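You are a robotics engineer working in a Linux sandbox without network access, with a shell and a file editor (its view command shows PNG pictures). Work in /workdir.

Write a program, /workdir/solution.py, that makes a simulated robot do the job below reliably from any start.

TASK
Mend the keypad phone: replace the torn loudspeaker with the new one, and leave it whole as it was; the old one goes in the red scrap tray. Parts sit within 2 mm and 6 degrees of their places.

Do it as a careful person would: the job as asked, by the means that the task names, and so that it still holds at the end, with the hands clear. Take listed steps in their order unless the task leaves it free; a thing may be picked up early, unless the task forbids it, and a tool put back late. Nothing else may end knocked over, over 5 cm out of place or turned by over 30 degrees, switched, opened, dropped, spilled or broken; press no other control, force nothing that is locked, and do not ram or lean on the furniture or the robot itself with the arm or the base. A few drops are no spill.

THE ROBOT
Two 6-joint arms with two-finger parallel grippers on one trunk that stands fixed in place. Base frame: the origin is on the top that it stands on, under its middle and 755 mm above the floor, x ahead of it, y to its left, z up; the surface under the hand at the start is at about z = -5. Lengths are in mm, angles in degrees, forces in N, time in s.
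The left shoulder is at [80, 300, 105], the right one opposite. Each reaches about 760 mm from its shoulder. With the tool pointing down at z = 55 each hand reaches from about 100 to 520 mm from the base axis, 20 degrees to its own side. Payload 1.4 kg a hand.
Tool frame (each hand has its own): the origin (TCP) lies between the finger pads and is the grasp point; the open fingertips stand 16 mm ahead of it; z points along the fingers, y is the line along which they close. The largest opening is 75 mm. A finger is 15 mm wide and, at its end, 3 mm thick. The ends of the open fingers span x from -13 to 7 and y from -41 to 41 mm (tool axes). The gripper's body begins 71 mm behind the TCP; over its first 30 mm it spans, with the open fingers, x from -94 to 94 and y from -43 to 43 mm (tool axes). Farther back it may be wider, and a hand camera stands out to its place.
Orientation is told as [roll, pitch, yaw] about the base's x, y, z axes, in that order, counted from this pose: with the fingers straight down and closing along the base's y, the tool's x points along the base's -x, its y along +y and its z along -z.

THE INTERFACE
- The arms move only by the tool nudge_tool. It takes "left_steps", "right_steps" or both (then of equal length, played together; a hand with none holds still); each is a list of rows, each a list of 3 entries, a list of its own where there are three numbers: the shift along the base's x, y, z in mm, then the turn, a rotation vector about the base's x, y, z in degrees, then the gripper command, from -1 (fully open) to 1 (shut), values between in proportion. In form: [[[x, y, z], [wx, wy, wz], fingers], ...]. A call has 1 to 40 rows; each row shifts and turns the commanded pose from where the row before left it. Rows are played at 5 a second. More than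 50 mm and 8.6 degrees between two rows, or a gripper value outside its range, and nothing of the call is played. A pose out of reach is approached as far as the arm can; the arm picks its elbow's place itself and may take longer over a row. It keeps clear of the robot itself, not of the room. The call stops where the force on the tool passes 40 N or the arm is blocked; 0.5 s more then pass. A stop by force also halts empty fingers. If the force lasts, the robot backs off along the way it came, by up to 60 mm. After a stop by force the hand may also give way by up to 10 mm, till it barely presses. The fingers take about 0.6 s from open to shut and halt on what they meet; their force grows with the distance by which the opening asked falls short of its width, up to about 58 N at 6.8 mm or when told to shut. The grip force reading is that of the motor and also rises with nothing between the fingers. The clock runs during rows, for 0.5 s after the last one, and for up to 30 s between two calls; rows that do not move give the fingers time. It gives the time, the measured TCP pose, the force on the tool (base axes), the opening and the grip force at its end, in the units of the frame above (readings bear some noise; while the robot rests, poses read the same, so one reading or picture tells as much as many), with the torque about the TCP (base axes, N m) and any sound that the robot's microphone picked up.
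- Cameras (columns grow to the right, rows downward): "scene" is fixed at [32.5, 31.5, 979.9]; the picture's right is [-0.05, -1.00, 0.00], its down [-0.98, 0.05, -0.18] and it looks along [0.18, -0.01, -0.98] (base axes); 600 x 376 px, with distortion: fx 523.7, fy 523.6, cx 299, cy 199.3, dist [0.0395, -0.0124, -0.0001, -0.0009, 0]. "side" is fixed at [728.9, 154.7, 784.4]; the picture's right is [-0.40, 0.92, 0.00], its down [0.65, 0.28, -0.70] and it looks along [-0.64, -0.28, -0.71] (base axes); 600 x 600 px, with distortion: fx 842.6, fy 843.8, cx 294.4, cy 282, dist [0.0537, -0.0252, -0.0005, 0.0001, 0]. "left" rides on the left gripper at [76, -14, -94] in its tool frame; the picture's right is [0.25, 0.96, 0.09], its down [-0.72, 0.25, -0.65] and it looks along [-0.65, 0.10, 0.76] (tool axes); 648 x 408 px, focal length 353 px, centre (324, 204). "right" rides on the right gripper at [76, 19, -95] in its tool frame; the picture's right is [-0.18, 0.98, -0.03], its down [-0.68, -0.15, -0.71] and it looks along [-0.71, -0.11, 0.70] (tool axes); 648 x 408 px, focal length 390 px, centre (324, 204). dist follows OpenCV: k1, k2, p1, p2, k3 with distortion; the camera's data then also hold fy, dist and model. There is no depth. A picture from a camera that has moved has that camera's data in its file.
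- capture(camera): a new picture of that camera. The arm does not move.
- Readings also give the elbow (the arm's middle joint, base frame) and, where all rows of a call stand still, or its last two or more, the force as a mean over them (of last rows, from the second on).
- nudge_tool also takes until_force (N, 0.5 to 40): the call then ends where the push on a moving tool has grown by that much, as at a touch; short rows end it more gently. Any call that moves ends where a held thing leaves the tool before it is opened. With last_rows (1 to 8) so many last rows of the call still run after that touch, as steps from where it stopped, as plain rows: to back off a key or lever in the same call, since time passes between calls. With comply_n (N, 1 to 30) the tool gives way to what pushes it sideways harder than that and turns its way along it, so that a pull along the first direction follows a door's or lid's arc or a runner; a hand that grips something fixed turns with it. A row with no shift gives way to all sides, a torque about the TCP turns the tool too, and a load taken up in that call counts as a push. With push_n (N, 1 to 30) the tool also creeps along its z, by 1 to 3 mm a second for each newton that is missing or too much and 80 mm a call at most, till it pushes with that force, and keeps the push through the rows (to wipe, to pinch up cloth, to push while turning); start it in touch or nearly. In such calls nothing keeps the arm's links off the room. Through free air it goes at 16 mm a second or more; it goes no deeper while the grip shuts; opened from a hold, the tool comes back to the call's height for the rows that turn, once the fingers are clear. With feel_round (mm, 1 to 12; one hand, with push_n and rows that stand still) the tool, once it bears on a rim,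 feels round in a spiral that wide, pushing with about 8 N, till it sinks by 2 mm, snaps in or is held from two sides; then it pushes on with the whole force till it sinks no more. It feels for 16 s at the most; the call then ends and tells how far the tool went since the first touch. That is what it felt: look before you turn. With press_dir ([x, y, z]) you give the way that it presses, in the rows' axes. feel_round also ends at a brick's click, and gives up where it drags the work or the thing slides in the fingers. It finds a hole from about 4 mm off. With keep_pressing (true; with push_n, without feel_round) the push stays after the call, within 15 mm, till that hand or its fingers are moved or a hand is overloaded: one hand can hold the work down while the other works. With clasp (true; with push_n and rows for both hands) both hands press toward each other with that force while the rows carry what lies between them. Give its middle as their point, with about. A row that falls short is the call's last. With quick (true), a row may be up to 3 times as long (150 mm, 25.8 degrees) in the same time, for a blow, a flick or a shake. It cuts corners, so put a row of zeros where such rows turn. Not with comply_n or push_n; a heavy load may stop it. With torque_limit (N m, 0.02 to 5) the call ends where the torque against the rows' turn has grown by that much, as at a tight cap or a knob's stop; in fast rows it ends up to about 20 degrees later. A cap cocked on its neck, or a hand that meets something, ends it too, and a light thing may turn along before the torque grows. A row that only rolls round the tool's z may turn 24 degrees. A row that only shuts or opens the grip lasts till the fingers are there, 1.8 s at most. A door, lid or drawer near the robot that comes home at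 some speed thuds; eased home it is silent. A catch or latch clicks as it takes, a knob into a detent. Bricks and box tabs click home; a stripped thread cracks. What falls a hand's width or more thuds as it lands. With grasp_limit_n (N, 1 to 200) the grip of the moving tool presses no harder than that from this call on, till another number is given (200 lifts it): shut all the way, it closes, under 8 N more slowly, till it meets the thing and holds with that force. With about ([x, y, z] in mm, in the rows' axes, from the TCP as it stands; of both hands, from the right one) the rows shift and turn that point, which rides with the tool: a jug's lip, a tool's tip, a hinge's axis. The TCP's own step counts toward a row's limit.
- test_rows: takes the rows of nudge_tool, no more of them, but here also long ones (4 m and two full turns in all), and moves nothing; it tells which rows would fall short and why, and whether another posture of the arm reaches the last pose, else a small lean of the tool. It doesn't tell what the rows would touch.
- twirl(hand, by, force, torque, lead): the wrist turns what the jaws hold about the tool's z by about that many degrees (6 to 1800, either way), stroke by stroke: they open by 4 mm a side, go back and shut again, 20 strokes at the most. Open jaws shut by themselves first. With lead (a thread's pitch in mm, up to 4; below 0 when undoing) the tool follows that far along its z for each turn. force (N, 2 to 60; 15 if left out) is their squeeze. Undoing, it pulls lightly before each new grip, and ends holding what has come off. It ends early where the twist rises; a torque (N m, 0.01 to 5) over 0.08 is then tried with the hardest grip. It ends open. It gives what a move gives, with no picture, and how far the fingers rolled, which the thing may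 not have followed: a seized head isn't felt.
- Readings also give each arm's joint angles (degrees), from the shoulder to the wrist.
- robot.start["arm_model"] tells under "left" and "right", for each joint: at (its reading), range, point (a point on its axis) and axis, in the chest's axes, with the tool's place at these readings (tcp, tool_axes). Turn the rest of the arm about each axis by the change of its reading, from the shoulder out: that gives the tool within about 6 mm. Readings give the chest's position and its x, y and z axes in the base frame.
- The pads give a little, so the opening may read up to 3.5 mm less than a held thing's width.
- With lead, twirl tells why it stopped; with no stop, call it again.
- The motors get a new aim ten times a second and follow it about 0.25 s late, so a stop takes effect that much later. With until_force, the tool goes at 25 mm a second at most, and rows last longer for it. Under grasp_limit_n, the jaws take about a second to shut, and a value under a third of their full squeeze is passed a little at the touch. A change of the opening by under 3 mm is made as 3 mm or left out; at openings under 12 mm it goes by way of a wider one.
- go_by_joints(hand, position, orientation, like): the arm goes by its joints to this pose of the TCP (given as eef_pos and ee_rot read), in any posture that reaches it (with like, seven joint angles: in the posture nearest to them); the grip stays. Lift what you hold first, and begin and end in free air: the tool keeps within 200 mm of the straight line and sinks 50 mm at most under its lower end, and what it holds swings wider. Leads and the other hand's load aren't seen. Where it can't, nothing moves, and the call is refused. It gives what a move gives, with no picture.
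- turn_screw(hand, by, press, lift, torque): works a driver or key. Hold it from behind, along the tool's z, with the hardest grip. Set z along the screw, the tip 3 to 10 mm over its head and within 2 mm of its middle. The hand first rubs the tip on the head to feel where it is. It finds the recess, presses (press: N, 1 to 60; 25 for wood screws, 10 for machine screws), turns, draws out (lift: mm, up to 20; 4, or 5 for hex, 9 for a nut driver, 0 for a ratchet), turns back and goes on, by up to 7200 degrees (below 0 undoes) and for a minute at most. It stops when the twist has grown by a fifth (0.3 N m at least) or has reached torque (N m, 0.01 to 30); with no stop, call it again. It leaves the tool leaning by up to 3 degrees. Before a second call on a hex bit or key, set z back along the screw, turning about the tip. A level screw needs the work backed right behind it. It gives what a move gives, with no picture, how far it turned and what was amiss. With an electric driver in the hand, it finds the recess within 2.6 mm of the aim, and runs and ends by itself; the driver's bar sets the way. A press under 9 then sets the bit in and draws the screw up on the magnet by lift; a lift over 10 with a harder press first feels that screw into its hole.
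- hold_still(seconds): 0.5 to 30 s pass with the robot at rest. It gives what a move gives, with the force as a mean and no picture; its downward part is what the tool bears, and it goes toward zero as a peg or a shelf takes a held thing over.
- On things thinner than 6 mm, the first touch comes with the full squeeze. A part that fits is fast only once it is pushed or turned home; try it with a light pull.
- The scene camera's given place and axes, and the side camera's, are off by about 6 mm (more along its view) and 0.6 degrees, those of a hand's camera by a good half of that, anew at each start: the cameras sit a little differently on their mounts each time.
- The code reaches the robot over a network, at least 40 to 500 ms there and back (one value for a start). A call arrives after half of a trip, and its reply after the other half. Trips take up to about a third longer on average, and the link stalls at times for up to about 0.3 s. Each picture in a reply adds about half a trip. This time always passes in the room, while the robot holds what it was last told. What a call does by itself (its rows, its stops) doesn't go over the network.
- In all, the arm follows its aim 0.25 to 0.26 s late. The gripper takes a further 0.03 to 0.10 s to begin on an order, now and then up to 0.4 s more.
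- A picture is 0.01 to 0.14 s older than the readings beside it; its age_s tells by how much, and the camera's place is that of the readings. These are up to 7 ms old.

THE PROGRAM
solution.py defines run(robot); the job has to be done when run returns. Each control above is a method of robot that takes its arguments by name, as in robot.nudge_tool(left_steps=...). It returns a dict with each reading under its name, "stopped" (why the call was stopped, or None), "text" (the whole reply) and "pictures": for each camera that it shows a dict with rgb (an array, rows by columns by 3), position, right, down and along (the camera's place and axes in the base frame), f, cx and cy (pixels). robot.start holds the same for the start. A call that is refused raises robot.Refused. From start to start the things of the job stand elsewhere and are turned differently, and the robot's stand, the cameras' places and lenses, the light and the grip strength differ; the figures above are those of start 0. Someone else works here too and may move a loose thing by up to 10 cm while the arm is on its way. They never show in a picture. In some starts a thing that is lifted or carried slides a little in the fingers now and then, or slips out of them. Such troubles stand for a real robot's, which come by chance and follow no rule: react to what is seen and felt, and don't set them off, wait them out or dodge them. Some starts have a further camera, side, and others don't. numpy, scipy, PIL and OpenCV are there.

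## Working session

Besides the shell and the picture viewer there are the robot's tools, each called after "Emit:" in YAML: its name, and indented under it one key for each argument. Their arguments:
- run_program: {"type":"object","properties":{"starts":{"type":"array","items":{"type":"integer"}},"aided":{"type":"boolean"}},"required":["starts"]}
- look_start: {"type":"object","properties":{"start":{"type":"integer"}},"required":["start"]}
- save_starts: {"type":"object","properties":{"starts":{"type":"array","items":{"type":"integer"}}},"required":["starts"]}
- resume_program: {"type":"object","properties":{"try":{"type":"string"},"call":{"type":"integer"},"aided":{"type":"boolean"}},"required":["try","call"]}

Start 0 reads:
clock: 0.0
left_eef_pos: [396.3, 296.8, 109.5]
left_ee_rot: [-0.2, 1.5, 0.1]
left_ft_force: [-0.2, -0.2, 0.0]
left_moment: [0.0, 0.03, -0.01]
left_finger_gap: 74.9
left_grasp_force: 0.1
left_joint angles: [0.4, 25.7, 0.0, 76.8, 79.0, 89.8, 0.5]
left_elbow: [193.9, 299.1, 343.0]
right_eef_pos: [397.0, -296.6, 117.4]
right_ee_rot: [0.3, 2.3, 0.1]
right_ft_force: [0.0, 0.1, -0.6]
right_moment: [0.02, 0.03, 0.01]
right_finger_gap: 74.9
right_grasp_force: 0.1
right_joint angles: [0.4, 26.8, 0.0, 73.6, 82.0, 89.7, 0.3]
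right_elbow: [199.1, -298.9, 341.0]
chest position: [0.1, -0.1, 105.1]
chest axes: [[1.0, 0.0, 0.0], [0.0, 1.0, 0.0], [0.0, 0.0, 1.0]]
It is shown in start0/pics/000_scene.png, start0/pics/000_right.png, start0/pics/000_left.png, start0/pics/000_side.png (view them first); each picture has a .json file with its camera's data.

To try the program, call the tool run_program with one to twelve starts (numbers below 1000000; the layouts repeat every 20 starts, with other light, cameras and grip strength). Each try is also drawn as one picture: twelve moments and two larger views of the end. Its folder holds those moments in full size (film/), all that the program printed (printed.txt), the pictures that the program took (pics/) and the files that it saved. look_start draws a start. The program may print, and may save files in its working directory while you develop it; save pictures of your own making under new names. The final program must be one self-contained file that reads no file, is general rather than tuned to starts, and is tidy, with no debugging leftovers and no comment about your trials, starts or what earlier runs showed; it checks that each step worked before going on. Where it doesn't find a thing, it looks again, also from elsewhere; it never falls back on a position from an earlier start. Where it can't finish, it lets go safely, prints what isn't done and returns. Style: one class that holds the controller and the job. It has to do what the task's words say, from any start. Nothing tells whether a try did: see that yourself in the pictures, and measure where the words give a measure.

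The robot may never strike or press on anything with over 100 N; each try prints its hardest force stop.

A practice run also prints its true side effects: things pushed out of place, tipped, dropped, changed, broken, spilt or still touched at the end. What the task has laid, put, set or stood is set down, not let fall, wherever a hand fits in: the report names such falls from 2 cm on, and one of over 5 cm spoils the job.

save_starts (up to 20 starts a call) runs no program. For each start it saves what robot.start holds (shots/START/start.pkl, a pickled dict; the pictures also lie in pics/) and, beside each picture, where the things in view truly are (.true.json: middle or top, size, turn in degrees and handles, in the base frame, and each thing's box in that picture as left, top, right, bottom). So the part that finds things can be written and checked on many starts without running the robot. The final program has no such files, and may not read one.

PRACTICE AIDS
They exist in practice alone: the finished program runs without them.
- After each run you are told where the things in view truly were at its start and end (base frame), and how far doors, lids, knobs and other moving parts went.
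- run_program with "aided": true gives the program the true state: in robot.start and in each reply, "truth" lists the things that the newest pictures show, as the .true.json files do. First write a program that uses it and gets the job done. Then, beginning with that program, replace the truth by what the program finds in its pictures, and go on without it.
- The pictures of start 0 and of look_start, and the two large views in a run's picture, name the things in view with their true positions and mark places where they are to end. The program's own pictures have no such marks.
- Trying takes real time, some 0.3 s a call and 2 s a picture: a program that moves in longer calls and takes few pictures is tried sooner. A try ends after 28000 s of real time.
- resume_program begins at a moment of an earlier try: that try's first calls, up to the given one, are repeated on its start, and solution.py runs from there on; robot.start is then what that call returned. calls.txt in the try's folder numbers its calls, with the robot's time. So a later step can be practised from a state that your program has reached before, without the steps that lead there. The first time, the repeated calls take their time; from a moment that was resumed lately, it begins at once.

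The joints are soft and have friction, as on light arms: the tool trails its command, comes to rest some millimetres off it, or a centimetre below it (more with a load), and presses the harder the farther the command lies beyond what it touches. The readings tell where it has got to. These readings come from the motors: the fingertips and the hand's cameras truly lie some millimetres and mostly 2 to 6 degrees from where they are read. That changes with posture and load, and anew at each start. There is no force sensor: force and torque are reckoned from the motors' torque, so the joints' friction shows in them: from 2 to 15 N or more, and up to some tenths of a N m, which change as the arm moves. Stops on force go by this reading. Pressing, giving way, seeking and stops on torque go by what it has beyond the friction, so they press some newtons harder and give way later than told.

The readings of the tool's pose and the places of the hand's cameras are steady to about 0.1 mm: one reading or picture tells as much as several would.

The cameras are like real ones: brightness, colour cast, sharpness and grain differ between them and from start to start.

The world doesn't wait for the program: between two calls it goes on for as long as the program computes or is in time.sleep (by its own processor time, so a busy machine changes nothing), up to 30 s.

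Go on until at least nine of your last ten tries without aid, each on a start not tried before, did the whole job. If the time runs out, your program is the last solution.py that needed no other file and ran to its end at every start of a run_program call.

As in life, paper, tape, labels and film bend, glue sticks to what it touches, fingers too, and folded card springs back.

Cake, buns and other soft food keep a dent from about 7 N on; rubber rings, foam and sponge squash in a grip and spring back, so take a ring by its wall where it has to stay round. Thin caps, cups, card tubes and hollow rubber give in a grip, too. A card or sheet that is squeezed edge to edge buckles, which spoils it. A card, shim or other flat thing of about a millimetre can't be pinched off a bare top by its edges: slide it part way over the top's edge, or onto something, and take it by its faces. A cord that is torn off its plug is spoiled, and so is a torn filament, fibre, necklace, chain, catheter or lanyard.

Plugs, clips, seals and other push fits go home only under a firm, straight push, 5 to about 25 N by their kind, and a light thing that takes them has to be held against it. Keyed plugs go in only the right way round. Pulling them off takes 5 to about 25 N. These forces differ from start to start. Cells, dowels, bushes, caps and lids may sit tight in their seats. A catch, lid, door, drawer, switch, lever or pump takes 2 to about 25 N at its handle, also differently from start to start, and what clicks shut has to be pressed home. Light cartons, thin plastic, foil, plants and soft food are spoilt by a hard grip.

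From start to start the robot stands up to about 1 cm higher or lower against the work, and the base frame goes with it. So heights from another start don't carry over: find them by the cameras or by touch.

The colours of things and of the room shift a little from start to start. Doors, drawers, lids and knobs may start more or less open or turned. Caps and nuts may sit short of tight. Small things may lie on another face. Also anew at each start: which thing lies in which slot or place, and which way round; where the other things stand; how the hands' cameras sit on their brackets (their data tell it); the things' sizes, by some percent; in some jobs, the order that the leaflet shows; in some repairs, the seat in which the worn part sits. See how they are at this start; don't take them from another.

```bash
cd /workdir; ls -laR . | head -50; nproc; free -g; python3 -V; pip list 2>/dev/null | head -50; for f in start0/pics/*.json; do echo $f; cat $f; echo; done
```

```text
.:
total 16
drwxr-xr-x  4 agent agent 4096 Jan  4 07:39 .
drwxr-xr-x 22 root  root  4096 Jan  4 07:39 ..
drwxr-xr-x  2 agent agent 4096 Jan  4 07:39 pics
drwxr-xr-x  3 agent agent 4096 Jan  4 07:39 start0

./pics:
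total 8
drwxr-xr-x 2 agent agent 4096 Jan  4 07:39 .
drwxr-xr-x 4 agent agent 4096 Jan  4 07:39 ..

./start0:
total 12
drwxr-xr-x 3 agent agent 4096 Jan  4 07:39 .
drwxr-xr-x 4 agent agent 4096 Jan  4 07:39 ..
drwxr-xr-x 2 agent agent 4096 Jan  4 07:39 pics

./start0/pics:
total 1572
drwxr-xr-x 2 agent agent   4096 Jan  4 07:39 .
drwxr-xr-x 3 agent agent   4096 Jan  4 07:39 ..
-rw-r--r-- 1 agent agent    194 Jan  1  1970 000_left.json
-rw-r--r-- 1 agent agent 330191 Jan  1  1970 000_left.png
-rw-r--r-- 1 agent agent    195 Jan  1  1970 000_right.json
-rw-r--r-- 1 agent agent 379002 Jan  1  1970 000_right.png
-rw-r--r-- 1 agent agent    274 Jan  1  1970 000_scene.json
-rw-r--r-- 1 agent agent 327928 Jan  1  1970 000_scene.png
-rw-r--r-- 1 agent agent    274 Jan  1  1970 000_side.json
-rw-r--r-- 1 agent agent 538878 Jan  1  1970 000_side.png
2
               total        used        free      shared  buff/cache   available
Mem:               3           0           3           0           0           3
Swap:              0           0           0
Python 3.13.15
start0/pics/000_left.json
{"position": [321.7, 282.7, 205.5], "right": [-0.2559, 0.9628, -0.0871], "down": [0.735, 0.2523, 0.6294], "along": [0.6279, 0.097, -0.7722], "f": 352.8, "cx": 324.0, "cy": 204.0, "age_s": 0.025}
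start0/pics/000_right.json
{"position": [325.1, -279.6, 216.4], "right": [0.1837, 0.9824, 0.0331], "down": [0.7136, -0.1565, 0.6828], "along": [0.676, -0.1017, -0.7298], "f": 389.9, "cx": 324.0, "cy": 204.0, "age_s": 0.04}
start0/pics/000_scene.json
{"position": [32.5, 31.5, 979.9], "right": [-0.0463, -0.9989, 0.0], "down": [-0.9826, 0.0455, -0.1803], "along": [0.1801, -0.0083, -0.9836], "f": 523.7, "cx": 299.0, "cy": 199.3, "fy": 523.6, "dist": [0.0395, -0.0124, -0.0001, -0.0009, 0], "model": "radial", "age_s": 0.098}
start0/pics/000_side.json
{"position": [728.9, 154.7, 784.4], "right": [-0.3991, 0.9169, 0.0], "down": [0.6544, 0.2848, -0.7005], "along": [-0.6423, -0.2795, -0.7137], "f": 842.6, "cx": 294.4, "cy": 282.0, "fy": 843.8, "dist": [0.0537, -0.0252, -0.0005, 0.0001, 0], "model": "radial", "age_s": 0.059}
```

View /workdir/start0/pics/000_scene.png

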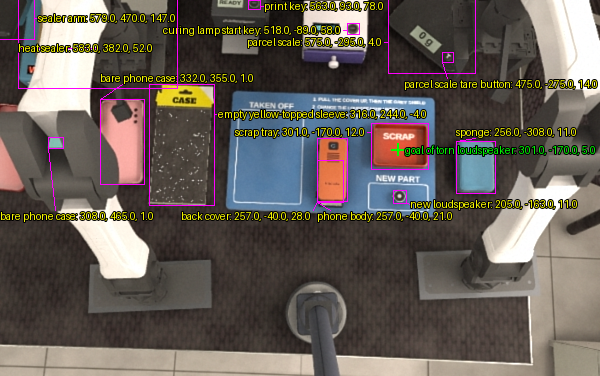

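View /workdir/start0/pics/000_right.png

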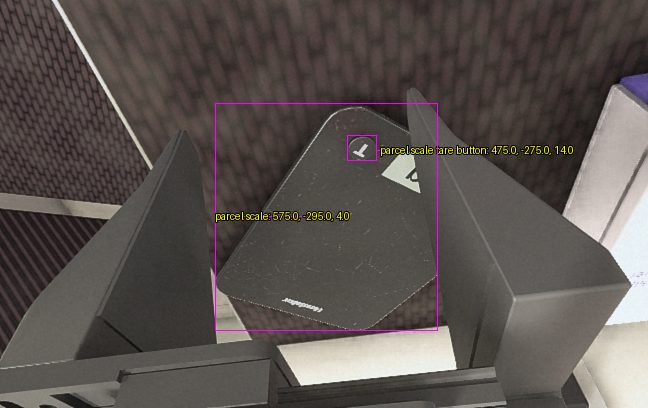

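View /workdir/start0/pics/000_left.png

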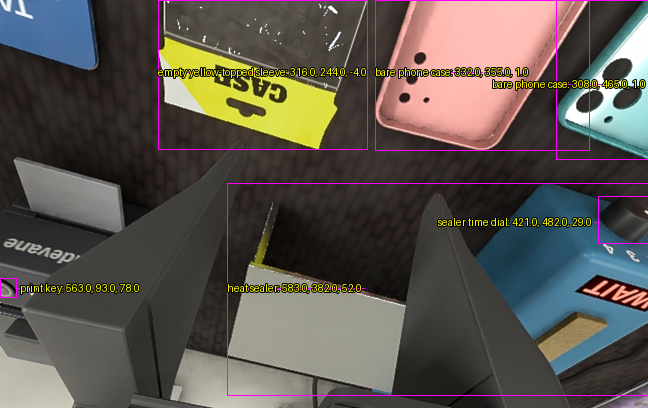

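View /workdir/start0/pics/000_side.png

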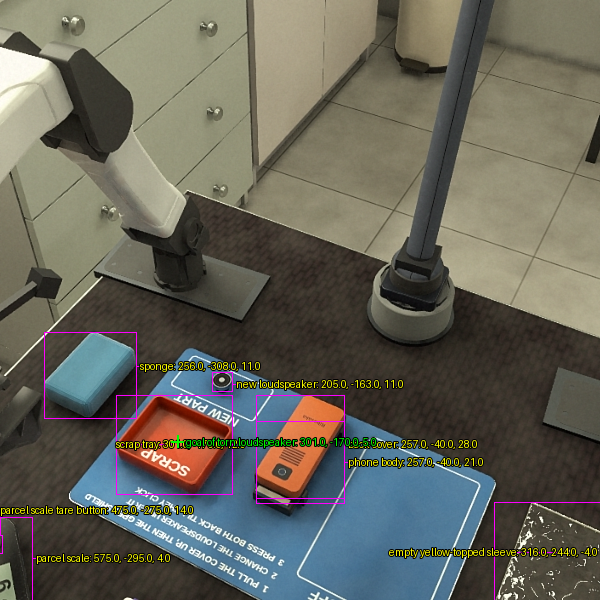

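Emit:
save_starts:
  starts: [0,1,2,3,4,5,6,7,8,9,10,11,12,13,14,15,16,17,18,19]

```text
shots/0: start.pkl, pics/000_scene.true.json, pics/000_right.true.json, pics/000_left.true.json, pics/000_side.true.json
shots/1: start.pkl, pics/000_scene.true.json, pics/000_right.true.json, pics/000_left.true.json, pics/000_side.true.json
shots/2: start.pkl, pics/000_scene.true.json, pics/000_right.true.json, pics/000_left.true.json, pics/000_side.true.json
shots/3: start.pkl, pics/000_scene.true.json, pics/000_right.true.json, pics/000_left.true.json, pics/000_side.true.json
shots/4: start.pkl, pics/000_scene.true.json, pics/000_right.true.json, pics/000_left.true.json, pics/000_side.true.json
shots/5: start.pkl, pics/000_scene.true.json, pics/000_right.true.json, pics/000_left.true.json, pics/000_side.true.json
shots/6: start.pkl, pics/000_scene.true.json, pics/000_right.true.json, pics/000_left.true.json, pics/000_side.true.json
shots/7: start.pkl, pics/000_scene.true.json, pics/000_right.true.json, pics/000_left.true.json, pics/000_side.true.json
shots/8: start.pkl, pics/000_scene.true.json, pics/000_right.true.json, pics/000_left.true.json, pics/000_side.true.json
shots/9: start.pkl, pics/000_scene.true.json, pics/000_right.true.json, pics/000_left.true.json, pics/000_side.true.json
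shots/10: start.pkl, pics/000_scene.true.json, pics/000_right.true.json, pics/000_left.true.json, pics/000_side.true.json
shots/11: start.pkl, pics/000_scene.true.json, pics/000_right.true.json, pics/000_left.true.json, pics/000_side.true.json
shots/12: start.pkl, pics/000_scene.true.json, pics/000_right.true.json, pics/000_left.true.json, pics/000_side.true.json
shots/13: start.pkl, pics/000_scene.true.json, pics/000_right.true.json, pics/000_left.true.json, pics/000_side.true.json
shots/14: start.pkl, pics/000_scene.true.json, pics/000_right.true.json, pics/000_left.true.json, pics/000_side.true.json
shots/15: start.pkl, pics/000_scene.true.json, pics/000_right.true.json, pics/000_left.true.json, pics/000_side.true.json
shots/16: start.pkl, pics/000_scene.true.json, pics/000_right.true.json, pics/000_left.true.json, pics/000_side.true.json
shots/17: start.pkl, pics/000_scene.true.json, pics/000_right.true.json, pics/000_left.true.json, pics/000_side.true.json
shots/18: start.pkl, pics/000_scene.true.json, pics/000_right.true.json, pics/000_left.true.json, pics/000_side.true.json
shots/19: start.pkl, pics/000_scene.true.json, pics/000_right.true.json, pics/000_left.true.json, pics/000_side.true.json
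```

```bash
cd /workdir; ls shots/0 shots/0/pics; python3 -c "
import json,pickle
for c in ['scene','side']:
  d=json.load(open(f'shots/0/pics/000_{c}.true.json'))
  print(type(d))
  for t in (d if isinstance(d,list) else d.items()): print(t)
s=pickle.load(open('shots/0/start.pkl','rb'))
for k,v in s.items():
  if k!='pictures': print(k,':',v)
for k,v in s['pictures'].items(): print(k,{a:(b if a!='rgb' else b.shape) for a,b in v.items()})
import numpy,scipy,cv2,PIL
print(numpy.__version__,scipy.__version__,cv2.__version__,PIL.__version__)
"; python3 -c "import matplotlib"; python3 -c "import torch"; python3 -c "import sklearn"; which gcc g++
```

```text
shots/0:
pics
start.pkl

shots/0/pics:
000_left.json
000_left.png
000_left.true.json
000_right.json
000_right.png
000_right.true.json
000_scene.json
000_scene.png
000_scene.true.json
000_side.json
000_side.png
000_side.true.json
<class 'dict'>
('time_s', 0.0)
('things', [{'name': 'new loudspeaker', 'centre': [205.0, -163.0, 11.0], 'size': [22.0, 22.0, 7.0], 'yaw': -94.0, 'tilt': 0, 'foot_top_z': [8.0, 15.0], 'box': [393, 190, 406, 203]}, {'name': 'phone body', 'centre': [257.0, -40.0, 21.0], 'size': [50.0, 116.0, 14.0], 'yaw': -94.0, 'tilt': 0, 'foot_top_z': [14.0, 28.0], 'box': [317, 160, 343, 202]}, {'name': 'back cover', 'centre': [257.0, -40.0, 28.0], 'size': [50.0, 116.0, 14.0], 'yaw': -94.0, 'tilt': 0, 'foot_top_z': [21.0, 35.0], 'box': [317, 138, 347, 201]}, {'name': 'red scrap tray', 'top': [301.0, -170.0, 5.0], 'size': [95.0, 76.0], 'yaw': -94.0}, {'name': 'parcel scale tare button', 'centre': [475.0, -275.0, 14.0], 'handles': [[475.0, -275.0, 15.0]], 'moves': 'slides', 'axis': [0.0, 0.0, -1.0], 'now': -0.0, 'shut_open': [0.0, 2.0], 'box': [442, 52, 453, 62]}, {'name': 'bare phone case', 'centre': [332.0, 355.0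, 1.0], 'size': [80.0, 164.0, 11.0], 'yaw': -90.0, 'tilt': 0, 'foot_top_z': [-5.0, 6.0], 'box': [100, 99, 144, 184]}, {'name': 'empty yellow-topped sleeve', 'centre': [316.0, 244.0, -4.0], 'corners': [[438.0, 182.0, -4.0], [446.0, 288.0, -4.0], [212.0, 305.0, -4.0], [204.0, 199.0, -4.0]], 'top_z': -2.0, 'box': [149, 84, 214, 205]}, {'name': 'sponge', 'centre': [256.0, -308.0, 11.0], 'corners': [[298.0, -341.0, 11.0], [303.0, -281.0, 11.0], [214.0, -275.0, 11.0], [209.0, -334.0, 11.0]], 'top_z': 27.0, 'box': [456, 141, 495, 193]}, {'name': 'scrap tray', 'centre': [301.0, -170.0, 12.0], 'size': [102.0, 81.0, 23.0], 'yaw': -94.0, 'tilt': 0, 'foot_top_z': [1.0, 24.0], 'box': [371, 123, 428, 169]}, {'name': 'sealer time dial', 'centre': [421.0, 482.0, 29.0], 'handles': [[419.0, 482.0, 29.0]], 'moves': 'turns', 'axis': [1.0, -0.07, 0.0], 'pivot': [429.0, 481.0, 29.0], 'now': -45.0, 'shut_open': [-45.0, 45.0]}, {'name': 'parcel scale', 'centre': [575.0, -295.0, 4.0], 'size': [170.0, 220.0, 18.0], 'yaw': -134.0, 'tilt': 0, 'foot_top_z': [-5.0, 13.0], 'box': [388, -1, 475, 73]}, {'name': 'bare phone case', 'centre': [308.0, 465.0, 1.0], 'size': [80.0, 164.0, 11.0], 'yaw': -96.0, 'tilt': 0, 'foot_top_z': [-5.0, 6.0], 'box': [48, 137, 63, 148]}, {'name': 'curing lamp start key', 'centre': [518.0, -89.0, 58.0], 'handles': [[518.0, -89.0, 59.0]], 'moves': 'slides', 'axis': [0.0, 0.0, -1.0], 'now': -0.0, 'shut_open': [0.0, 2.0], 'box': [347, 23, 359, 34]}, {'name': 'sealer arm', 'centre': [579.0, 470.0, 147.0], 'handles': [[484.0, 477.0, 204.0]], 'moves': 'turns', 'axis': [-0.07, -1.0, 0.0], 'pivot': [724.0, 460.0, 91.0], 'now': -20.0, 'shut_open': [-20.0, 0.0], 'box': [-23, -2, 34, 39]}, {'name': 'heat sealer', 'centre': [583.0, 382.0, 52.0], 'size': [255.0, 320.0, 115.0], 'yaw': -94.0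, 'tilt': 0, 'foot_top_z': [-5.0, 110.0], 'box': [18, -2, 177, 88]}, {'name': 'print key', 'centre': [563.0, 93.0, 78.0], 'handles': [[563.0, 93.0, 79.0]], 'moves': 'slides', 'axis': [0.0, 0.0, -1.0], 'now': -0.0, 'shut_open': [0.0, 2.0], 'box': [248, 0, 260, 9]}])
<class 'dict'>
('time_s', 0.0)
('things', [{'name': 'new loudspeaker', 'centre': [205.0, -163.0, 11.0], 'size': [22.0, 22.0, 7.0], 'yaw': -94.0, 'tilt': 0, 'foot_top_z': [8.0, 15.0], 'box': [212, 372, 232, 391]}, {'name': 'phone body', 'centre': [257.0, -40.0, 21.0], 'size': [50.0, 116.0, 14.0], 'yaw': -94.0, 'tilt': 0, 'foot_top_z': [14.0, 28.0], 'box': [256, 421, 344, 503]}, {'name': 'back cover', 'centre': [257.0, -40.0, 28.0], 'size': [50.0, 116.0, 14.0], 'yaw': -94.0, 'tilt': 0, 'foot_top_z': [21.0, 35.0], 'box': [256, 395, 344, 498]}, {'name': 'red scrap tray', 'top': [301.0, -170.0, 5.0], 'size': [95.0, 76.0], 'yaw': -94.0}, {'name': 'parcel scale tare button', 'centre': [475.0, -275.0, 14.0], 'handles': [[475.0, -275.0, 15.0]], 'moves': 'slides', 'axis': [0.0, 0.0, -1.0], 'now': -0.0, 'shut_open': [0.0, 2.0], 'box': [-17, 535, 2, 553]}, {'name': 'bare phone case', 'centre': [332.0, 355.0, 1.0], 'size': [80.0, 164.0, 11.0], 'yaw': -90.0, 'tilt': 0, 'foot_top_z': [-5.0, 6.0]}, {'name': 'empty yellow-topped sleeve', 'centre': [316.0, 244.0, -4.0], 'corners': [[438.0, 182.0, -4.0], [446.0, 288.0, -4.0], [212.0, 305.0, -4.0], [204.0, 199.0, -4.0]], 'top_z': -2.0, 'box': [494, 502, 618, 605]}, {'name': 'sponge', 'centre': [256.0, -308.0, 11.0], 'corners': [[298.0, -341.0, 11.0], [303.0, -281.0, 11.0], [214.0, -275.0, 11.0], [209.0, -334.0, 11.0]], 'top_z': 27.0, 'box': [44, 332, 136, 418]}, {'name': 'scrap tray', 'centre': [301.0, -170.0, 12.0], 'size': [102.0, 81.0, 23.0], 'yaw': -94.0, 'tilt': 0, 'foot_top_z':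 [1.0, 24.0], 'box': [116, 395, 232, 494]}, {'name': 'sealer time dial', 'centre': [421.0, 482.0, 29.0], 'handles': [[419.0, 482.0, 29.0]], 'moves': 'turns', 'axis': [1.0, -0.07, 0.0], 'pivot': [429.0, 481.0, 29.0], 'now': -45.0, 'shut_open': [-45.0, 45.0]}, {'name': 'parcel scale', 'centre': [575.0, -295.0, 4.0], 'size': [170.0, 220.0, 18.0], 'yaw': -134.0, 'tilt': 0, 'foot_top_z': [-5.0, 13.0], 'box': [-29, 517, 32, 605]}, {'name': 'bare phone case', 'centre': [308.0, 465.0, 1.0], 'size': [80.0, 164.0, 11.0], 'yaw': -96.0, 'tilt': 0, 'foot_top_z': [-5.0, 6.0]}, {'name': 'curing lamp start key', 'centre': [518.0, -89.0, 58.0], 'handles': [[518.0, -89.0, 59.0]], 'moves': 'slides', 'axis': [0.0, 0.0, -1.0], 'now': -0.0, 'shut_open': [0.0, 2.0]}, {'name': 'sealer arm', 'centre': [579.0, 470.0, 147.0], 'handles': [[484.0, 477.0, 204.0]], 'moves': 'turns', 'axis': [-0.07, -1.0, 0.0], 'pivot': [724.0, 460.0, 91.0], 'now': -20.0, 'shut_open': [-20.0, 0.0]}, {'name': 'heat sealer', 'centre': [583.0, 382.0, 52.0], 'size': [255.0, 320.0, 115.0], 'yaw': -94.0, 'tilt': 0, 'foot_top_z': [-5.0, 110.0]}, {'name': 'print key', 'centre': [563.0, 93.0, 78.0], 'handles': [[563.0, 93.0, 79.0]], 'moves': 'slides', 'axis': [0.0, 0.0, -1.0], 'now': -0.0, 'shut_open': [0.0, 2.0]}])
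stopped : None
text : clock: 0.0
left_eef_pos: [396.3, 296.8, 109.5]
left_ee_rot: [-0.2, 1.5, 0.1]
left_ft_force: [-0.2, -0.2, 0.0]
left_moment: [0.0, 0.03, -0.01]
left_finger_gap: 74.9
left_grasp_force: 0.1
left_joint angles: [0.4, 25.7, 0.0, 76.8, 79.0, 89.8, 0.5]
left_elbow: [193.9, 299.1, 343.0]
right_eef_pos: [397.0, -296.6, 117.4]
right_ee_rot: [0.3, 2.3, 0.1]
right_ft_force: [0.0, 0.1, -0.6]
right_moment: [0.02, 0.03, 0.01]
right_finger_gap: 74.9
right_grasp_force: 0.1
right_joint angles: [0.4, 26.8, 0.0, 73.6, 82.0, 89.7, 0.3]
right_elbow: [199.1, -298.9, 341.0]
chest position: [0.1, -0.1, 105.1]
chest axes: [[1.0, 0.0, 0.0], [0.0, 1.0, 0.0], [0.0, 0.0, 1.0]]
clock : 0.0
left_eef_pos : [396.3, 296.8, 109.5]
left_ee_rot : [-0.2, 1.5, 0.1]
left_ft_force : [-0.2, -0.2, 0.0]
left_moment : [0.0, 0.03, -0.01]
left_finger_gap : 74.9
left_grasp_force : 0.1
left_joint angles : [0.4, 25.7, 0.0, 76.8, 79.0, 89.8, 0.5]
left_elbow : [193.9, 299.1, 343.0]
right_eef_pos : [397.0, -296.6, 117.4]
right_ee_rot : [0.3, 2.3, 0.1]
right_ft_force : [0.0, 0.1, -0.6]
right_moment : [0.02, 0.03, 0.01]
right_finger_gap : 74.9
right_grasp_force : 0.1
right_joint angles : [0.4, 26.8, 0.0, 73.6, 82.0, 89.7, 0.3]
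right_elbow : [199.1, -298.9, 341.0]
chest position : [0.1, -0.1, 105.1]
chest axes : [[1.0, 0.0, 0.0], [0.0, 1.0, 0.0], [0.0, 0.0, 1.0]]
arm_model : {'left': {'at': [0.38, 25.7, 0.0, 76.79, 79.03, 89.76, 0.45], 'range': [[-148.0, 173.0], [-88.0, 118.0], [0.0, 0.0], [2.0, 175.0], [-88.0, 88.0], [2.0, 178.0], [-118.0, 118.0]], 'point': [[60.0, 300.0, -40.9], [80.0, 299.8, 0.0], [80.0, 299.8, 0.0], [194.5, 299.1, 237.9], [446.7, 297.4, 243.5], [484.2, 297.2, 168.5], [443.8, 297.3, 134.2]], 'axis': [[0.0, 0.0, -1.0], [0.0066, 1.0, 0.0], [0.0, 0.0, 0.0], [0.0066, 1.0, 0.0], [0.0066, 1.0, 0.0], [0.9996, -0.0066, -0.0266], [0.0267, 0.0041, 0.9996]], 'slides': [False, False, False, False, False, False, False], 'tcp': [396.3, 296.7, 4.5], 'tool_axes': [[-0.9996, -0.0014, 0.0267], [-0.0015, 1.0, -0.004], [-0.0267, -0.0041, -0.9996]]}, 'right': {'at': [0.4, 26.79, 0.0, 73.55, 82.0, 89.7, 0.35], 'range': [[-148.0, 173.0], [-88.0, 118.0], [0.0, 0.0], [2.0, 175.0], [-88.0, 88.0], [2.0, 178.0], [-118.0, 118.0]], 'point': [[60.0, -300.0, -40.9], [80.0, -299.8, 0.0], [80.0, -299.8, 0.0], [199.0, -299.0, 235.7], [450.8, -297.2, 250.8], [487.2, -297.0, 175.2], [446.3, -297.1, 141.5]], 'axis': [[0.0, 0.0, 1.0], [-0.0071, 1.0, 0.0], [0.0, 0.0, 0.0], [-0.0071, 1.0, 0.0], [-0.0071, 1.0, 0.0], [-0.9991, -0.0071, 0.0408], [-0.0408, 0.0049, -0.9992]], 'slides': [False, False, False, False, False, False, False], 'tcp': [397.0, -296.5, 12.4], 'tool_axes': [[-0.9992, -0.001, 0.0408], [-0.0008, 1.0, 0.0049], [-0.0408, 0.0049, -0.9992]]}}
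scene {'position': array([ 32.5,  31.5, 979.9]), 'right': array([-0.0463, -0.9989,  0.    ]), 'down': array([-0.9826,  0.0455, -0.1803]), 'along': array([ 0.1801, -0.0083, -0.9836]), 'f': 523.7, 'cx': 299.0, 'cy': 199.3, 'fy': 523.6, 'dist': array([ 0.0395, -0.0124, -0.0001, -0.0009,  0.    ]), 'model': 'radial', 'age_s': 0.098, 'rgb': (376, 600, 3)}
right {'position': array([ 325.1, -279.6,  216.4]), 'right': array([0.1837, 0.9824, 0.0331]), 'down': array([ 0.7136, -0.1565,  0.6828]), 'along': array([ 0.676 , -0.1017, -0.7298]), 'f': 389.9, 'cx': 324.0, 'cy': 204.0, 'age_s': 0.04, 'rgb': (408, 648, 3)}
left {'position': array([321.7, 282.7, 205.5]), 'right': array([-0.2559,  0.9628, -0.0871]), 'down': array([0.735 , 0.2523, 0.6294]), 'along': array([ 0.6279,  0.097 , -0.7722]), 'f': 352.8, 'cx': 324.0, 'cy': 204.0, 'age_s': 0.025, 'rgb': (408, 648, 3)}
side {'position': array([728.9, 154.7, 784.4]), 'right': array([-0.3991,  0.9169,  0.    ]), 'down': array([ 0.6544,  0.2848, -0.7005]), 'along': array([-0.6423, -0.2795, -0.7137]), 'f': 842.6, 'cx': 294.4, 'cy': 282.0, 'fy': 843.8, 'dist': array([ 0.0537, -0.0252, -0.0005,  0.0001,  0.    ]), 'model': 'radial', 'age_s': 0.059, 'rgb': (600, 600, 3)}
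2.3.5 1.16.1 4.12.0 12.3.0Traceback (most recent call last):
  File "<string>", line 1, in <module>
    import matplotlib
ModuleNotFoundError: No module named 'matplotlib'
Traceback (most recent call last):
  File "<string>", line 1, in <module>
    import torch
ModuleNotFoundError: No module named 'torch'
Traceback (most recent call last):
  File "<string>", line 1, in <module>
    import sklearn
ModuleNotFoundError: No module named 'sklearn'
which: no gcc in (/usr/local/sbin:/usr/local/bin:/usr/sbin:/usr/bin:/sbin:/bin)
which: no g++ in (/usr/local/sbin:/usr/local/bin:/usr/sbin:/usr/bin:/sbin:/bin)
```

```bash
cd /workdir; mkdir -p dev view; python3 -c "
import json,pickle,cv2,numpy as np
ims=[]
for i in range(20):
  d=json.load(open(f'shots/{i}/pics/000_scene.true.json'))['things']
  s=pickle.load(open(f'shots/{i}/start.pkl','rb'))
  print(i, s['pictures']['scene']['position'],s['pictures']['scene']['f'],s['pictures']['scene']['rgb'].shape, [ (k,v['f'],v['rgb'].shape[:2]) for k,v in s['pictures'].items() if k!='scene'])
  for t in d:
    if t['name'] in ('new loudspeaker','phone body','back cover','scrap tray') or 'shield' in t['name'] or 'torn' in t['name']: print('    ',t['name'],t['centre'],t['size'],t['yaw'],t['tilt'],t['foot_top_z'])
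  im=cv2.imread(f'shots/{i}/pics/000_scene.png'); im=cv2.resize(im,(600,376)); cv2.putText(im,str(i),(5,370),0,1,(0,255,255),2); ims.append(im)
for k in range(0,20,9):
  g=ims[k:k+9]; g+= [g[0]*0]*(9-len(g))
  cv2.imwrite(f'view/sc{k}.png',np.vstack([np.hstack(g[j:j+3]) for j in (0,3,6)]))
"
```

```text
0 [ 32.5  31.5 979.9] 523.7 (376, 600, 3) [('right', 389.9, (408, 648)), ('left', 352.8, (408, 648)), ('side', 842.6, (600, 600))]
     new loudspeaker [205.0, -163.0, 11.0] [22.0, 22.0, 7.0] -94.0 0 [8.0, 15.0]
     phone body [257.0, -40.0, 21.0] [50.0, 116.0, 14.0] -94.0 0 [14.0, 28.0]
     back cover [257.0, -40.0, 28.0] [50.0, 116.0, 14.0] -94.0 0 [21.0, 35.0]
     scrap tray [301.0, -170.0, 12.0] [102.0, 81.0, 23.0] -94.0 0 [1.0, 24.0]
1 [308.7  46.  986.2] 428.2 (376, 600, 3) [('right', 389.1, (408, 648)), ('left', 394.5, (408, 648)), ('side', 628.2, (600, 600))]
     new loudspeaker [231.0, -162.0, 13.0] [22.0, 22.0, 7.0] -87.0 0 [9.0, 16.0]
     phone body [267.0, -34.0, 22.0] [50.0, 115.0, 14.0] -87.0 0 [15.0, 29.0]
     back cover [267.0, -34.0, 30.0] [50.0, 115.0, 13.0] -87.0 0 [23.0, 36.0]
     scrap tray [327.0, -157.0, 13.0] [94.0, 89.0, 22.0] -87.0 0 [2.0, 24.0]
2 [ 83.7 -12.2 990.3] 400.2 (376, 600, 3) [('right', 422.4, (408, 648)), ('left', 377.7, (408, 648)), ('side', 793.7, (600, 600))]
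     new loudspeaker [211.0, -200.0, 11.0] [26.0, 26.0, 8.0] -86.0 0 [7.0, 15.0]
     phone body [250.0, -50.0, 22.0] [58.0, 134.0, 16.0] -86.0 0 [14.0, 30.0]
     back cover [250.0, -50.0, 31.0] [58.0, 134.0, 16.0] -86.0 0 [23.0, 38.0]
     scrap tray [322.0, -191.0, 10.0] [94.0, 81.0, 22.0] -86.0 0 [-1.0, 21.0]
3 [126.3 -47.6 996. ] 369.0 (376, 600, 3) [('right', 415.1, (408, 648)), ('left', 421.5, (408, 648)), ('side', 607.8, (600, 600))]
     new loudspeaker [219.0, -122.0, 8.0] [23.0, 23.0, 7.0] -83.0 0 [4.0, 11.0]
     phone body [246.0, 11.0, 17.0] [51.0, 118.0, 14.0] -83.0 0 [10.0, 24.0]
     back cover [246.0, 11.0, 25.0] [51.0, 118.0, 14.0] -83.0 0 [18.0, 32.0]
     scrap tray [316.0, -110.0, 8.0] [101.0, 89.0, 22.0] -83.0 0 [-3.0, 19.0]
4 [ 196.4   35.3 1003.7] 499.7 (376, 600, 3) [('right', 337.0, (408, 648)), ('left', 357.6, (408, 648)), ('side', 653.7, (600, 600))]
     new loudspeaker [225.0, -93.0, 15.0] [24.0, 24.0, 7.0] -82.0 0 [12.0, 19.0]
     phone body [251.0, 50.0, 25.0] [55.0, 126.0, 15.0] -82.0 0 [18.0, 33.0]
     back cover [251.0, 50.0, 34.0] [55.0, 126.0, 15.0] -82.0 0 [26.0, 41.0]
     scrap tray [328.0, -78.0, 15.0] [98.0, 85.0, 23.0] -82.0 0 [3.0, 26.0]
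5 [270.3   5.3 991. ] 468.4 (376, 600, 3) [('right', 345.5, (408, 648)), ('left', 337.7, (408, 648)), ('side', 793.7, (600, 600))]
     new loudspeaker [197.0, -198.0, 9.0] [24.0, 24.0, 7.0] -96.0 0 [6.0, 13.0]
     phone body [257.0, -70.0, 20.0] [54.0, 123.0, 15.0] -96.0 0 [12.0, 27.0]
     back cover [257.0, -70.0, 27.0] [54.0, 123.0, 14.0] -96.0 0 [20.0, 35.0]
     scrap tray [299.0, -209.0, 9.0] [99.0, 80.0, 23.0] -96.0 0 [-2.0, 21.0]
6 [ 132.4  138.8 1004.7] 523.7 (376, 600, 3) [('right', 395.7, (408, 648)), ('left', 336.3, (408, 648)), ('side', 759.6, (600, 600))]
     new loudspeaker [179.0, -139.0, 19.0] [26.0, 26.0, 8.0] -85.0 0 [15.0, 22.0]
     phone body [216.0, 11.0, 30.0] [58.0, 134.0, 16.0] -85.0 0 [22.0, 38.0]
     back cover [216.0, 11.0, 38.0] [58.0, 134.0, 16.0] -85.0 0 [30.0, 46.0]
     scrap tray [290.0, -129.0, 18.0] [104.0, 87.0, 23.0] -85.0 0 [6.0, 29.0]
7 [137.3 174.  975.3] 490.1 (376, 600, 3) [('right', 382.9, (408, 648)), ('left', 364.1, (408, 648)), ('side', 809.7, (600, 600))]
     new loudspeaker [215.0, -137.0, 12.0] [22.0, 22.0, 7.0] -88.0 0 [9.0, 15.0]
     phone body [252.0, -9.0, 21.0] [50.0, 115.0, 14.0] -88.0 0 [14.0, 28.0]
     back cover [252.0, -9.0, 29.0] [50.0, 115.0, 13.0] -88.0 0 [22.0, 36.0]
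     scrap tray [311.0, -133.0, 12.0] [100.0, 91.0, 22.0] -88.0 0 [1.0, 23.0]
8 [-39.4 207.7 915.8] 508.3 (376, 600, 3) [('right', 374.7, (408, 648)), ('left', 370.3, (408, 648)), ('side', 809.7, (600, 600))]
     new loudspeaker [223.0, -220.0, 10.0] [23.0, 23.0, 7.0] -88.0 0 [7.0, 14.0]
     phone body [262.0, -91.0, 20.0] [51.0, 117.0, 14.0] -88.0 0 [13.0, 27.0]
     back cover [262.0, -91.0, 27.0] [51.0, 117.0, 14.0] -88.0 0 [21.0, 34.0]
     scrap tray [320.0, -217.0, 11.0] [103.0, 84.0, 23.0] -88.0 0 [-1.0, 22.0]
9 [ 30.8 -25.3 991.7] 410.7 (376, 600, 3) [('right', 400.0, (408, 648)), ('left', 353.4, (408, 648)), ('side', 675.2, (600, 600))]
     new loudspeaker [173.0, -134.0, 9.0] [22.0, 22.0, 7.0] -92.0 0 [6.0, 12.0]
     phone body [221.0, -11.0, 18.0] [50.0, 115.0, 14.0] -92.0 0 [11.0, 25.0]
     back cover [221.0, -11.0, 26.0] [50.0, 115.0, 13.0] -92.0 0 [19.0, 33.0]
     scrap tray [269.0, -138.0, 10.0] [94.0, 83.0, 23.0] -92.0 0 [-2.0, 21.0]
10 [  48.  -119.6  957.9] 480.0 (376, 600, 3) [('right', 387.4, (408, 648)), ('left', 383.1, (408, 648)), ('side', 817.8, (600, 600))]
     new loudspeaker [245.0, -207.0, 11.0] [24.0, 24.0, 7.0] -89.0 0 [8.0, 15.0]
     phone body [289.0, -73.0, 22.0] [54.0, 123.0, 15.0] -89.0 0 [14.0, 29.0]
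     back cover [289.0, -73.0, 29.0] [54.0, 123.0, 14.0] -89.0 0 [22.0, 37.0]
     scrap tray [348.0, -206.0, 10.0] [106.0, 91.0, 20.0] -89.0 0 [0.0, 20.0]
11 [106.4 198.2 971.7] 523.7 (376, 600, 3) [('right', 359.9, (408, 648)), ('left', 362.3, (408, 648)), ('side', 842.6, (600, 600))]
     new loudspeaker [169.0, -208.0, 12.0] [26.0, 26.0, 8.0] -90.0 0 [8.0, 15.0]
     phone body [219.0, -63.0, 23.0] [58.0, 134.0, 16.0] -90.0 0 [14.0, 31.0]
     back cover [219.0, -63.0, 31.0] [58.0, 134.0, 16.0] -90.0 0 [23.0, 39.0]
     scrap tray [280.0, -209.0, 10.0] [104.0, 82.0, 21.0] -90.0 0 [-1.0, 20.0]
12 [359.2 174.4 956.5] 380.1 (376, 600, 3) [('right', 353.7, (408, 648)), ('left', 399.6, (408, 648)), ('side', 722.5, (600, 600))]
     new loudspeaker [258.0, -128.0, 10.0] [23.0, 23.0, 7.0] -80.0 0 [7.0, 14.0]
     phone body [279.0, 7.0, 20.0] [52.0, 118.0, 14.0] -80.0 0 [13.0, 27.0]
     back cover [279.0, 7.0, 28.0] [52.0, 118.0, 14.0] -80.0 0 [21.0, 35.0]
     scrap tray [355.0, -111.0, 11.0] [102.0, 92.0, 23.0] -80.0 0 [-1.0, 23.0]
13 [220.4  87.1 993.5] 386.6 (376, 600, 3) [('right', 404.4, (408, 648)), ('left', 424.4, (408, 648)), ('side', 586.1, (600, 600))]
     new loudspeaker [222.0, -158.0, 15.0] [25.0, 25.0, 7.0] -87.0 0 [11.0, 19.0]
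     phone body [262.0, -13.0, 26.0] [57.0, 131.0, 16.0] -87.0 0 [18.0, 34.0]
     back cover [262.0, -13.0, 34.0] [57.0, 131.0, 15.0] -87.0 0 [26.0, 42.0]
     scrap tray [331.0, -152.0, 13.0] [97.0, 87.0, 21.0] -87.0 0 [3.0, 23.0]
14 [154.7 288.5 938. ] 523.7 (376, 600, 3) [('right', 395.5, (408, 648)), ('left', 397.1, (408, 648)), ('side', 664.4, (600, 600))]
     new loudspeaker [230.0, -103.0, 12.0] [23.0, 23.0, 7.0] -85.0 0 [9.0, 15.0]
     phone body [262.0, 30.0, 22.0] [52.0, 119.0, 14.0] -85.0 0 [15.0, 29.0]
     back cover [262.0, 30.0, 29.0] [52.0, 119.0, 14.0] -85.0 0 [22.0, 36.0]
     scrap tray [328.0, -94.0, 11.0] [99.0, 91.0, 21.0] -85.0 0 [1.0, 22.0]
15 [-62.3 -38.4 969.4] 513.3 (376, 600, 3) [('right', 413.9, (408, 648)), ('left', 340.9, (408, 648)), ('side', 809.7, (600, 600))]
     new loudspeaker [198.0, -115.0, 13.0] [24.0, 24.0, 7.0] -91.0 0 [10.0, 17.0]
     phone body [247.0, 21.0, 23.0] [55.0, 126.0, 15.0] -91.0 0 [16.0, 31.0]
     back cover [247.0, 21.0, 32.0] [55.0, 126.0, 15.0] -91.0 0 [24.0, 39.0]
     scrap tray [302.0, -117.0, 12.0] [98.0, 83.0, 21.0] -91.0 0 [2.0, 23.0]
16 [ 72.6  77.6 995.5] 492.9 (376, 600, 3) [('right', 361.0, (408, 648)), ('left', 362.2, (408, 648)), ('side', 732.0, (600, 600))]
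     new loudspeaker [186.0, -160.0, 15.0] [25.0, 25.0, 7.0] -95.0 0 [11.0, 19.0]
     phone body [246.0, -26.0, 26.0] [56.0, 128.0, 15.0] -95.0 0 [18.0, 33.0]
     back cover [246.0, -26.0, 34.0] [56.0, 128.0, 15.0] -95.0 0 [26.0, 41.0]
     scrap tray [292.0, -170.0, 14.0] [93.0, 90.0, 22.0] -95.0 0 [3.0, 25.0]
17 [ 213.2 -134.3 1007.7] 331.0 (376, 600, 3) [('right', 423.5, (408, 648)), ('left', 379.9, (408, 648)), ('side', 793.7, (600, 600))]
     new loudspeaker [190.0, -110.0, 17.0] [25.0, 25.0, 7.0] -84.0 0 [13.0, 21.0]
     phone body [224.0, 34.0, 28.0] [56.0, 129.0, 16.0] -84.0 0 [20.0, 35.0]
     back cover [224.0, 34.0, 36.0] [56.0, 129.0, 15.0] -84.0 0 [28.0, 43.0]
     scrap tray [297.0, -100.0, 15.0] [105.0, 82.0, 21.0] -84.0 0 [5.0, 26.0]
18 [ 67.3   7.6 998.7] 422.2 (376, 600, 3) [('right', 413.4, (408, 648)), ('left', 354.6, (408, 648)), ('side', 793.3, (600, 600))]
     new loudspeaker [175.0, -126.0, 11.0] [25.0, 25.0, 7.0] -93.0 0 [7.0, 14.0]
     phone body [230.0, 13.0, 21.0] [57.0, 130.0, 16.0] -93.0 0 [14.0, 29.0]
     back cover [230.0, 13.0, 30.0] [57.0, 130.0, 15.0] -93.0 0 [22.0, 37.0]
     scrap tray [283.0, -132.0, 10.0] [96.0, 91.0, 24.0] -93.0 0 [-1.0, 22.0]
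19 [203.1  82.9 991.5] 433.6 (376, 600, 3) [('right', 385.4, (408, 648)), ('left', 387.1, (408, 648)), ('side', 817.8, (600, 600))]
     new loudspeaker [223.0, -154.0, 13.0] [23.0, 23.0, 7.0] -92.0 0 [9.0, 16.0]
     phone body [271.0, -24.0, 23.0] [53.0, 121.0, 15.0] -92.0 0 [15.0, 30.0]
     back cover [271.0, -24.0, 30.0] [53.0, 121.0, 14.0] -92.0 0 [23.0, 38.0]
     scrap tray [324.0, -156.0, 13.0] [97.0, 81.0, 24.0] -92.0 0 [2.0, 25.0]
```

View /workdir/view/sc0.png

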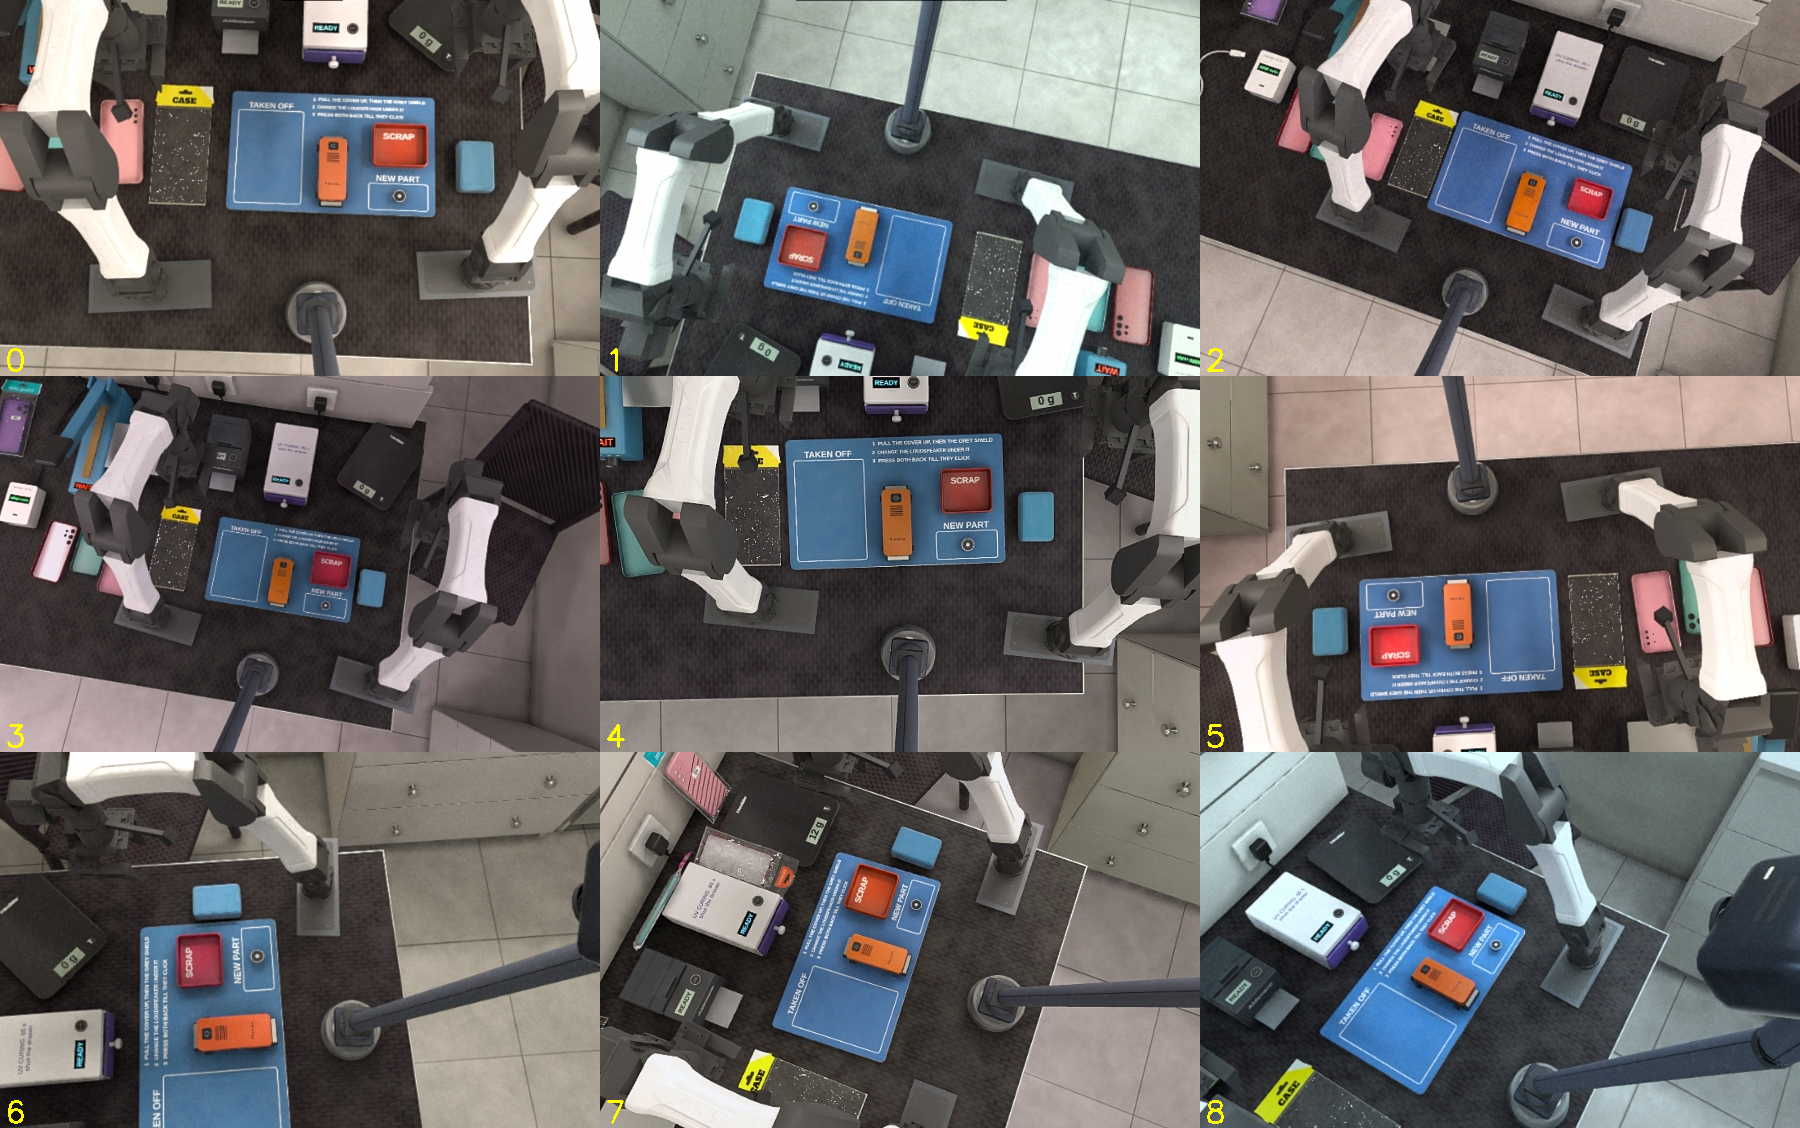

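```bash
cd /workdir; python3 -c "
import json,pickle,cv2,numpy as np
ims=[]
for i in range(20):
  d=json.load(open(f'shots/{i}/pics/000_side.true.json'))['things']
  b=[t for t in d if t['name']=='back cover']
  im=cv2.imread(f'shots/{i}/pics/000_side.png')
  if not b or 'box' not in b[0]: print(i,'none'); ims.append(np.zeros((400,400,3),np.uint8)); continue
  b=b[0]['box']; cx,cy=(b[0]+b[2])/2,(b[1]+b[3])/2
  s=max(b[2]-b[0],b[3]-b[1])*1.3
  M=np.array([[400/s,0,200-cx*400/s],[0,400/s,200-cy*400/s]])
  im=cv2.warpAffine(im,M,(400,400),flags=cv2.INTER_CUBIC); cv2.putText(im,str(i),(5,390),0,1,(0,255,255),2); ims.append(im)
cv2.imwrite(f'view/side.png',np.vstack([np.hstack(ims[j:j+5]) for j in (0,5,10,15)]))
"
```

```text
(no output)
```

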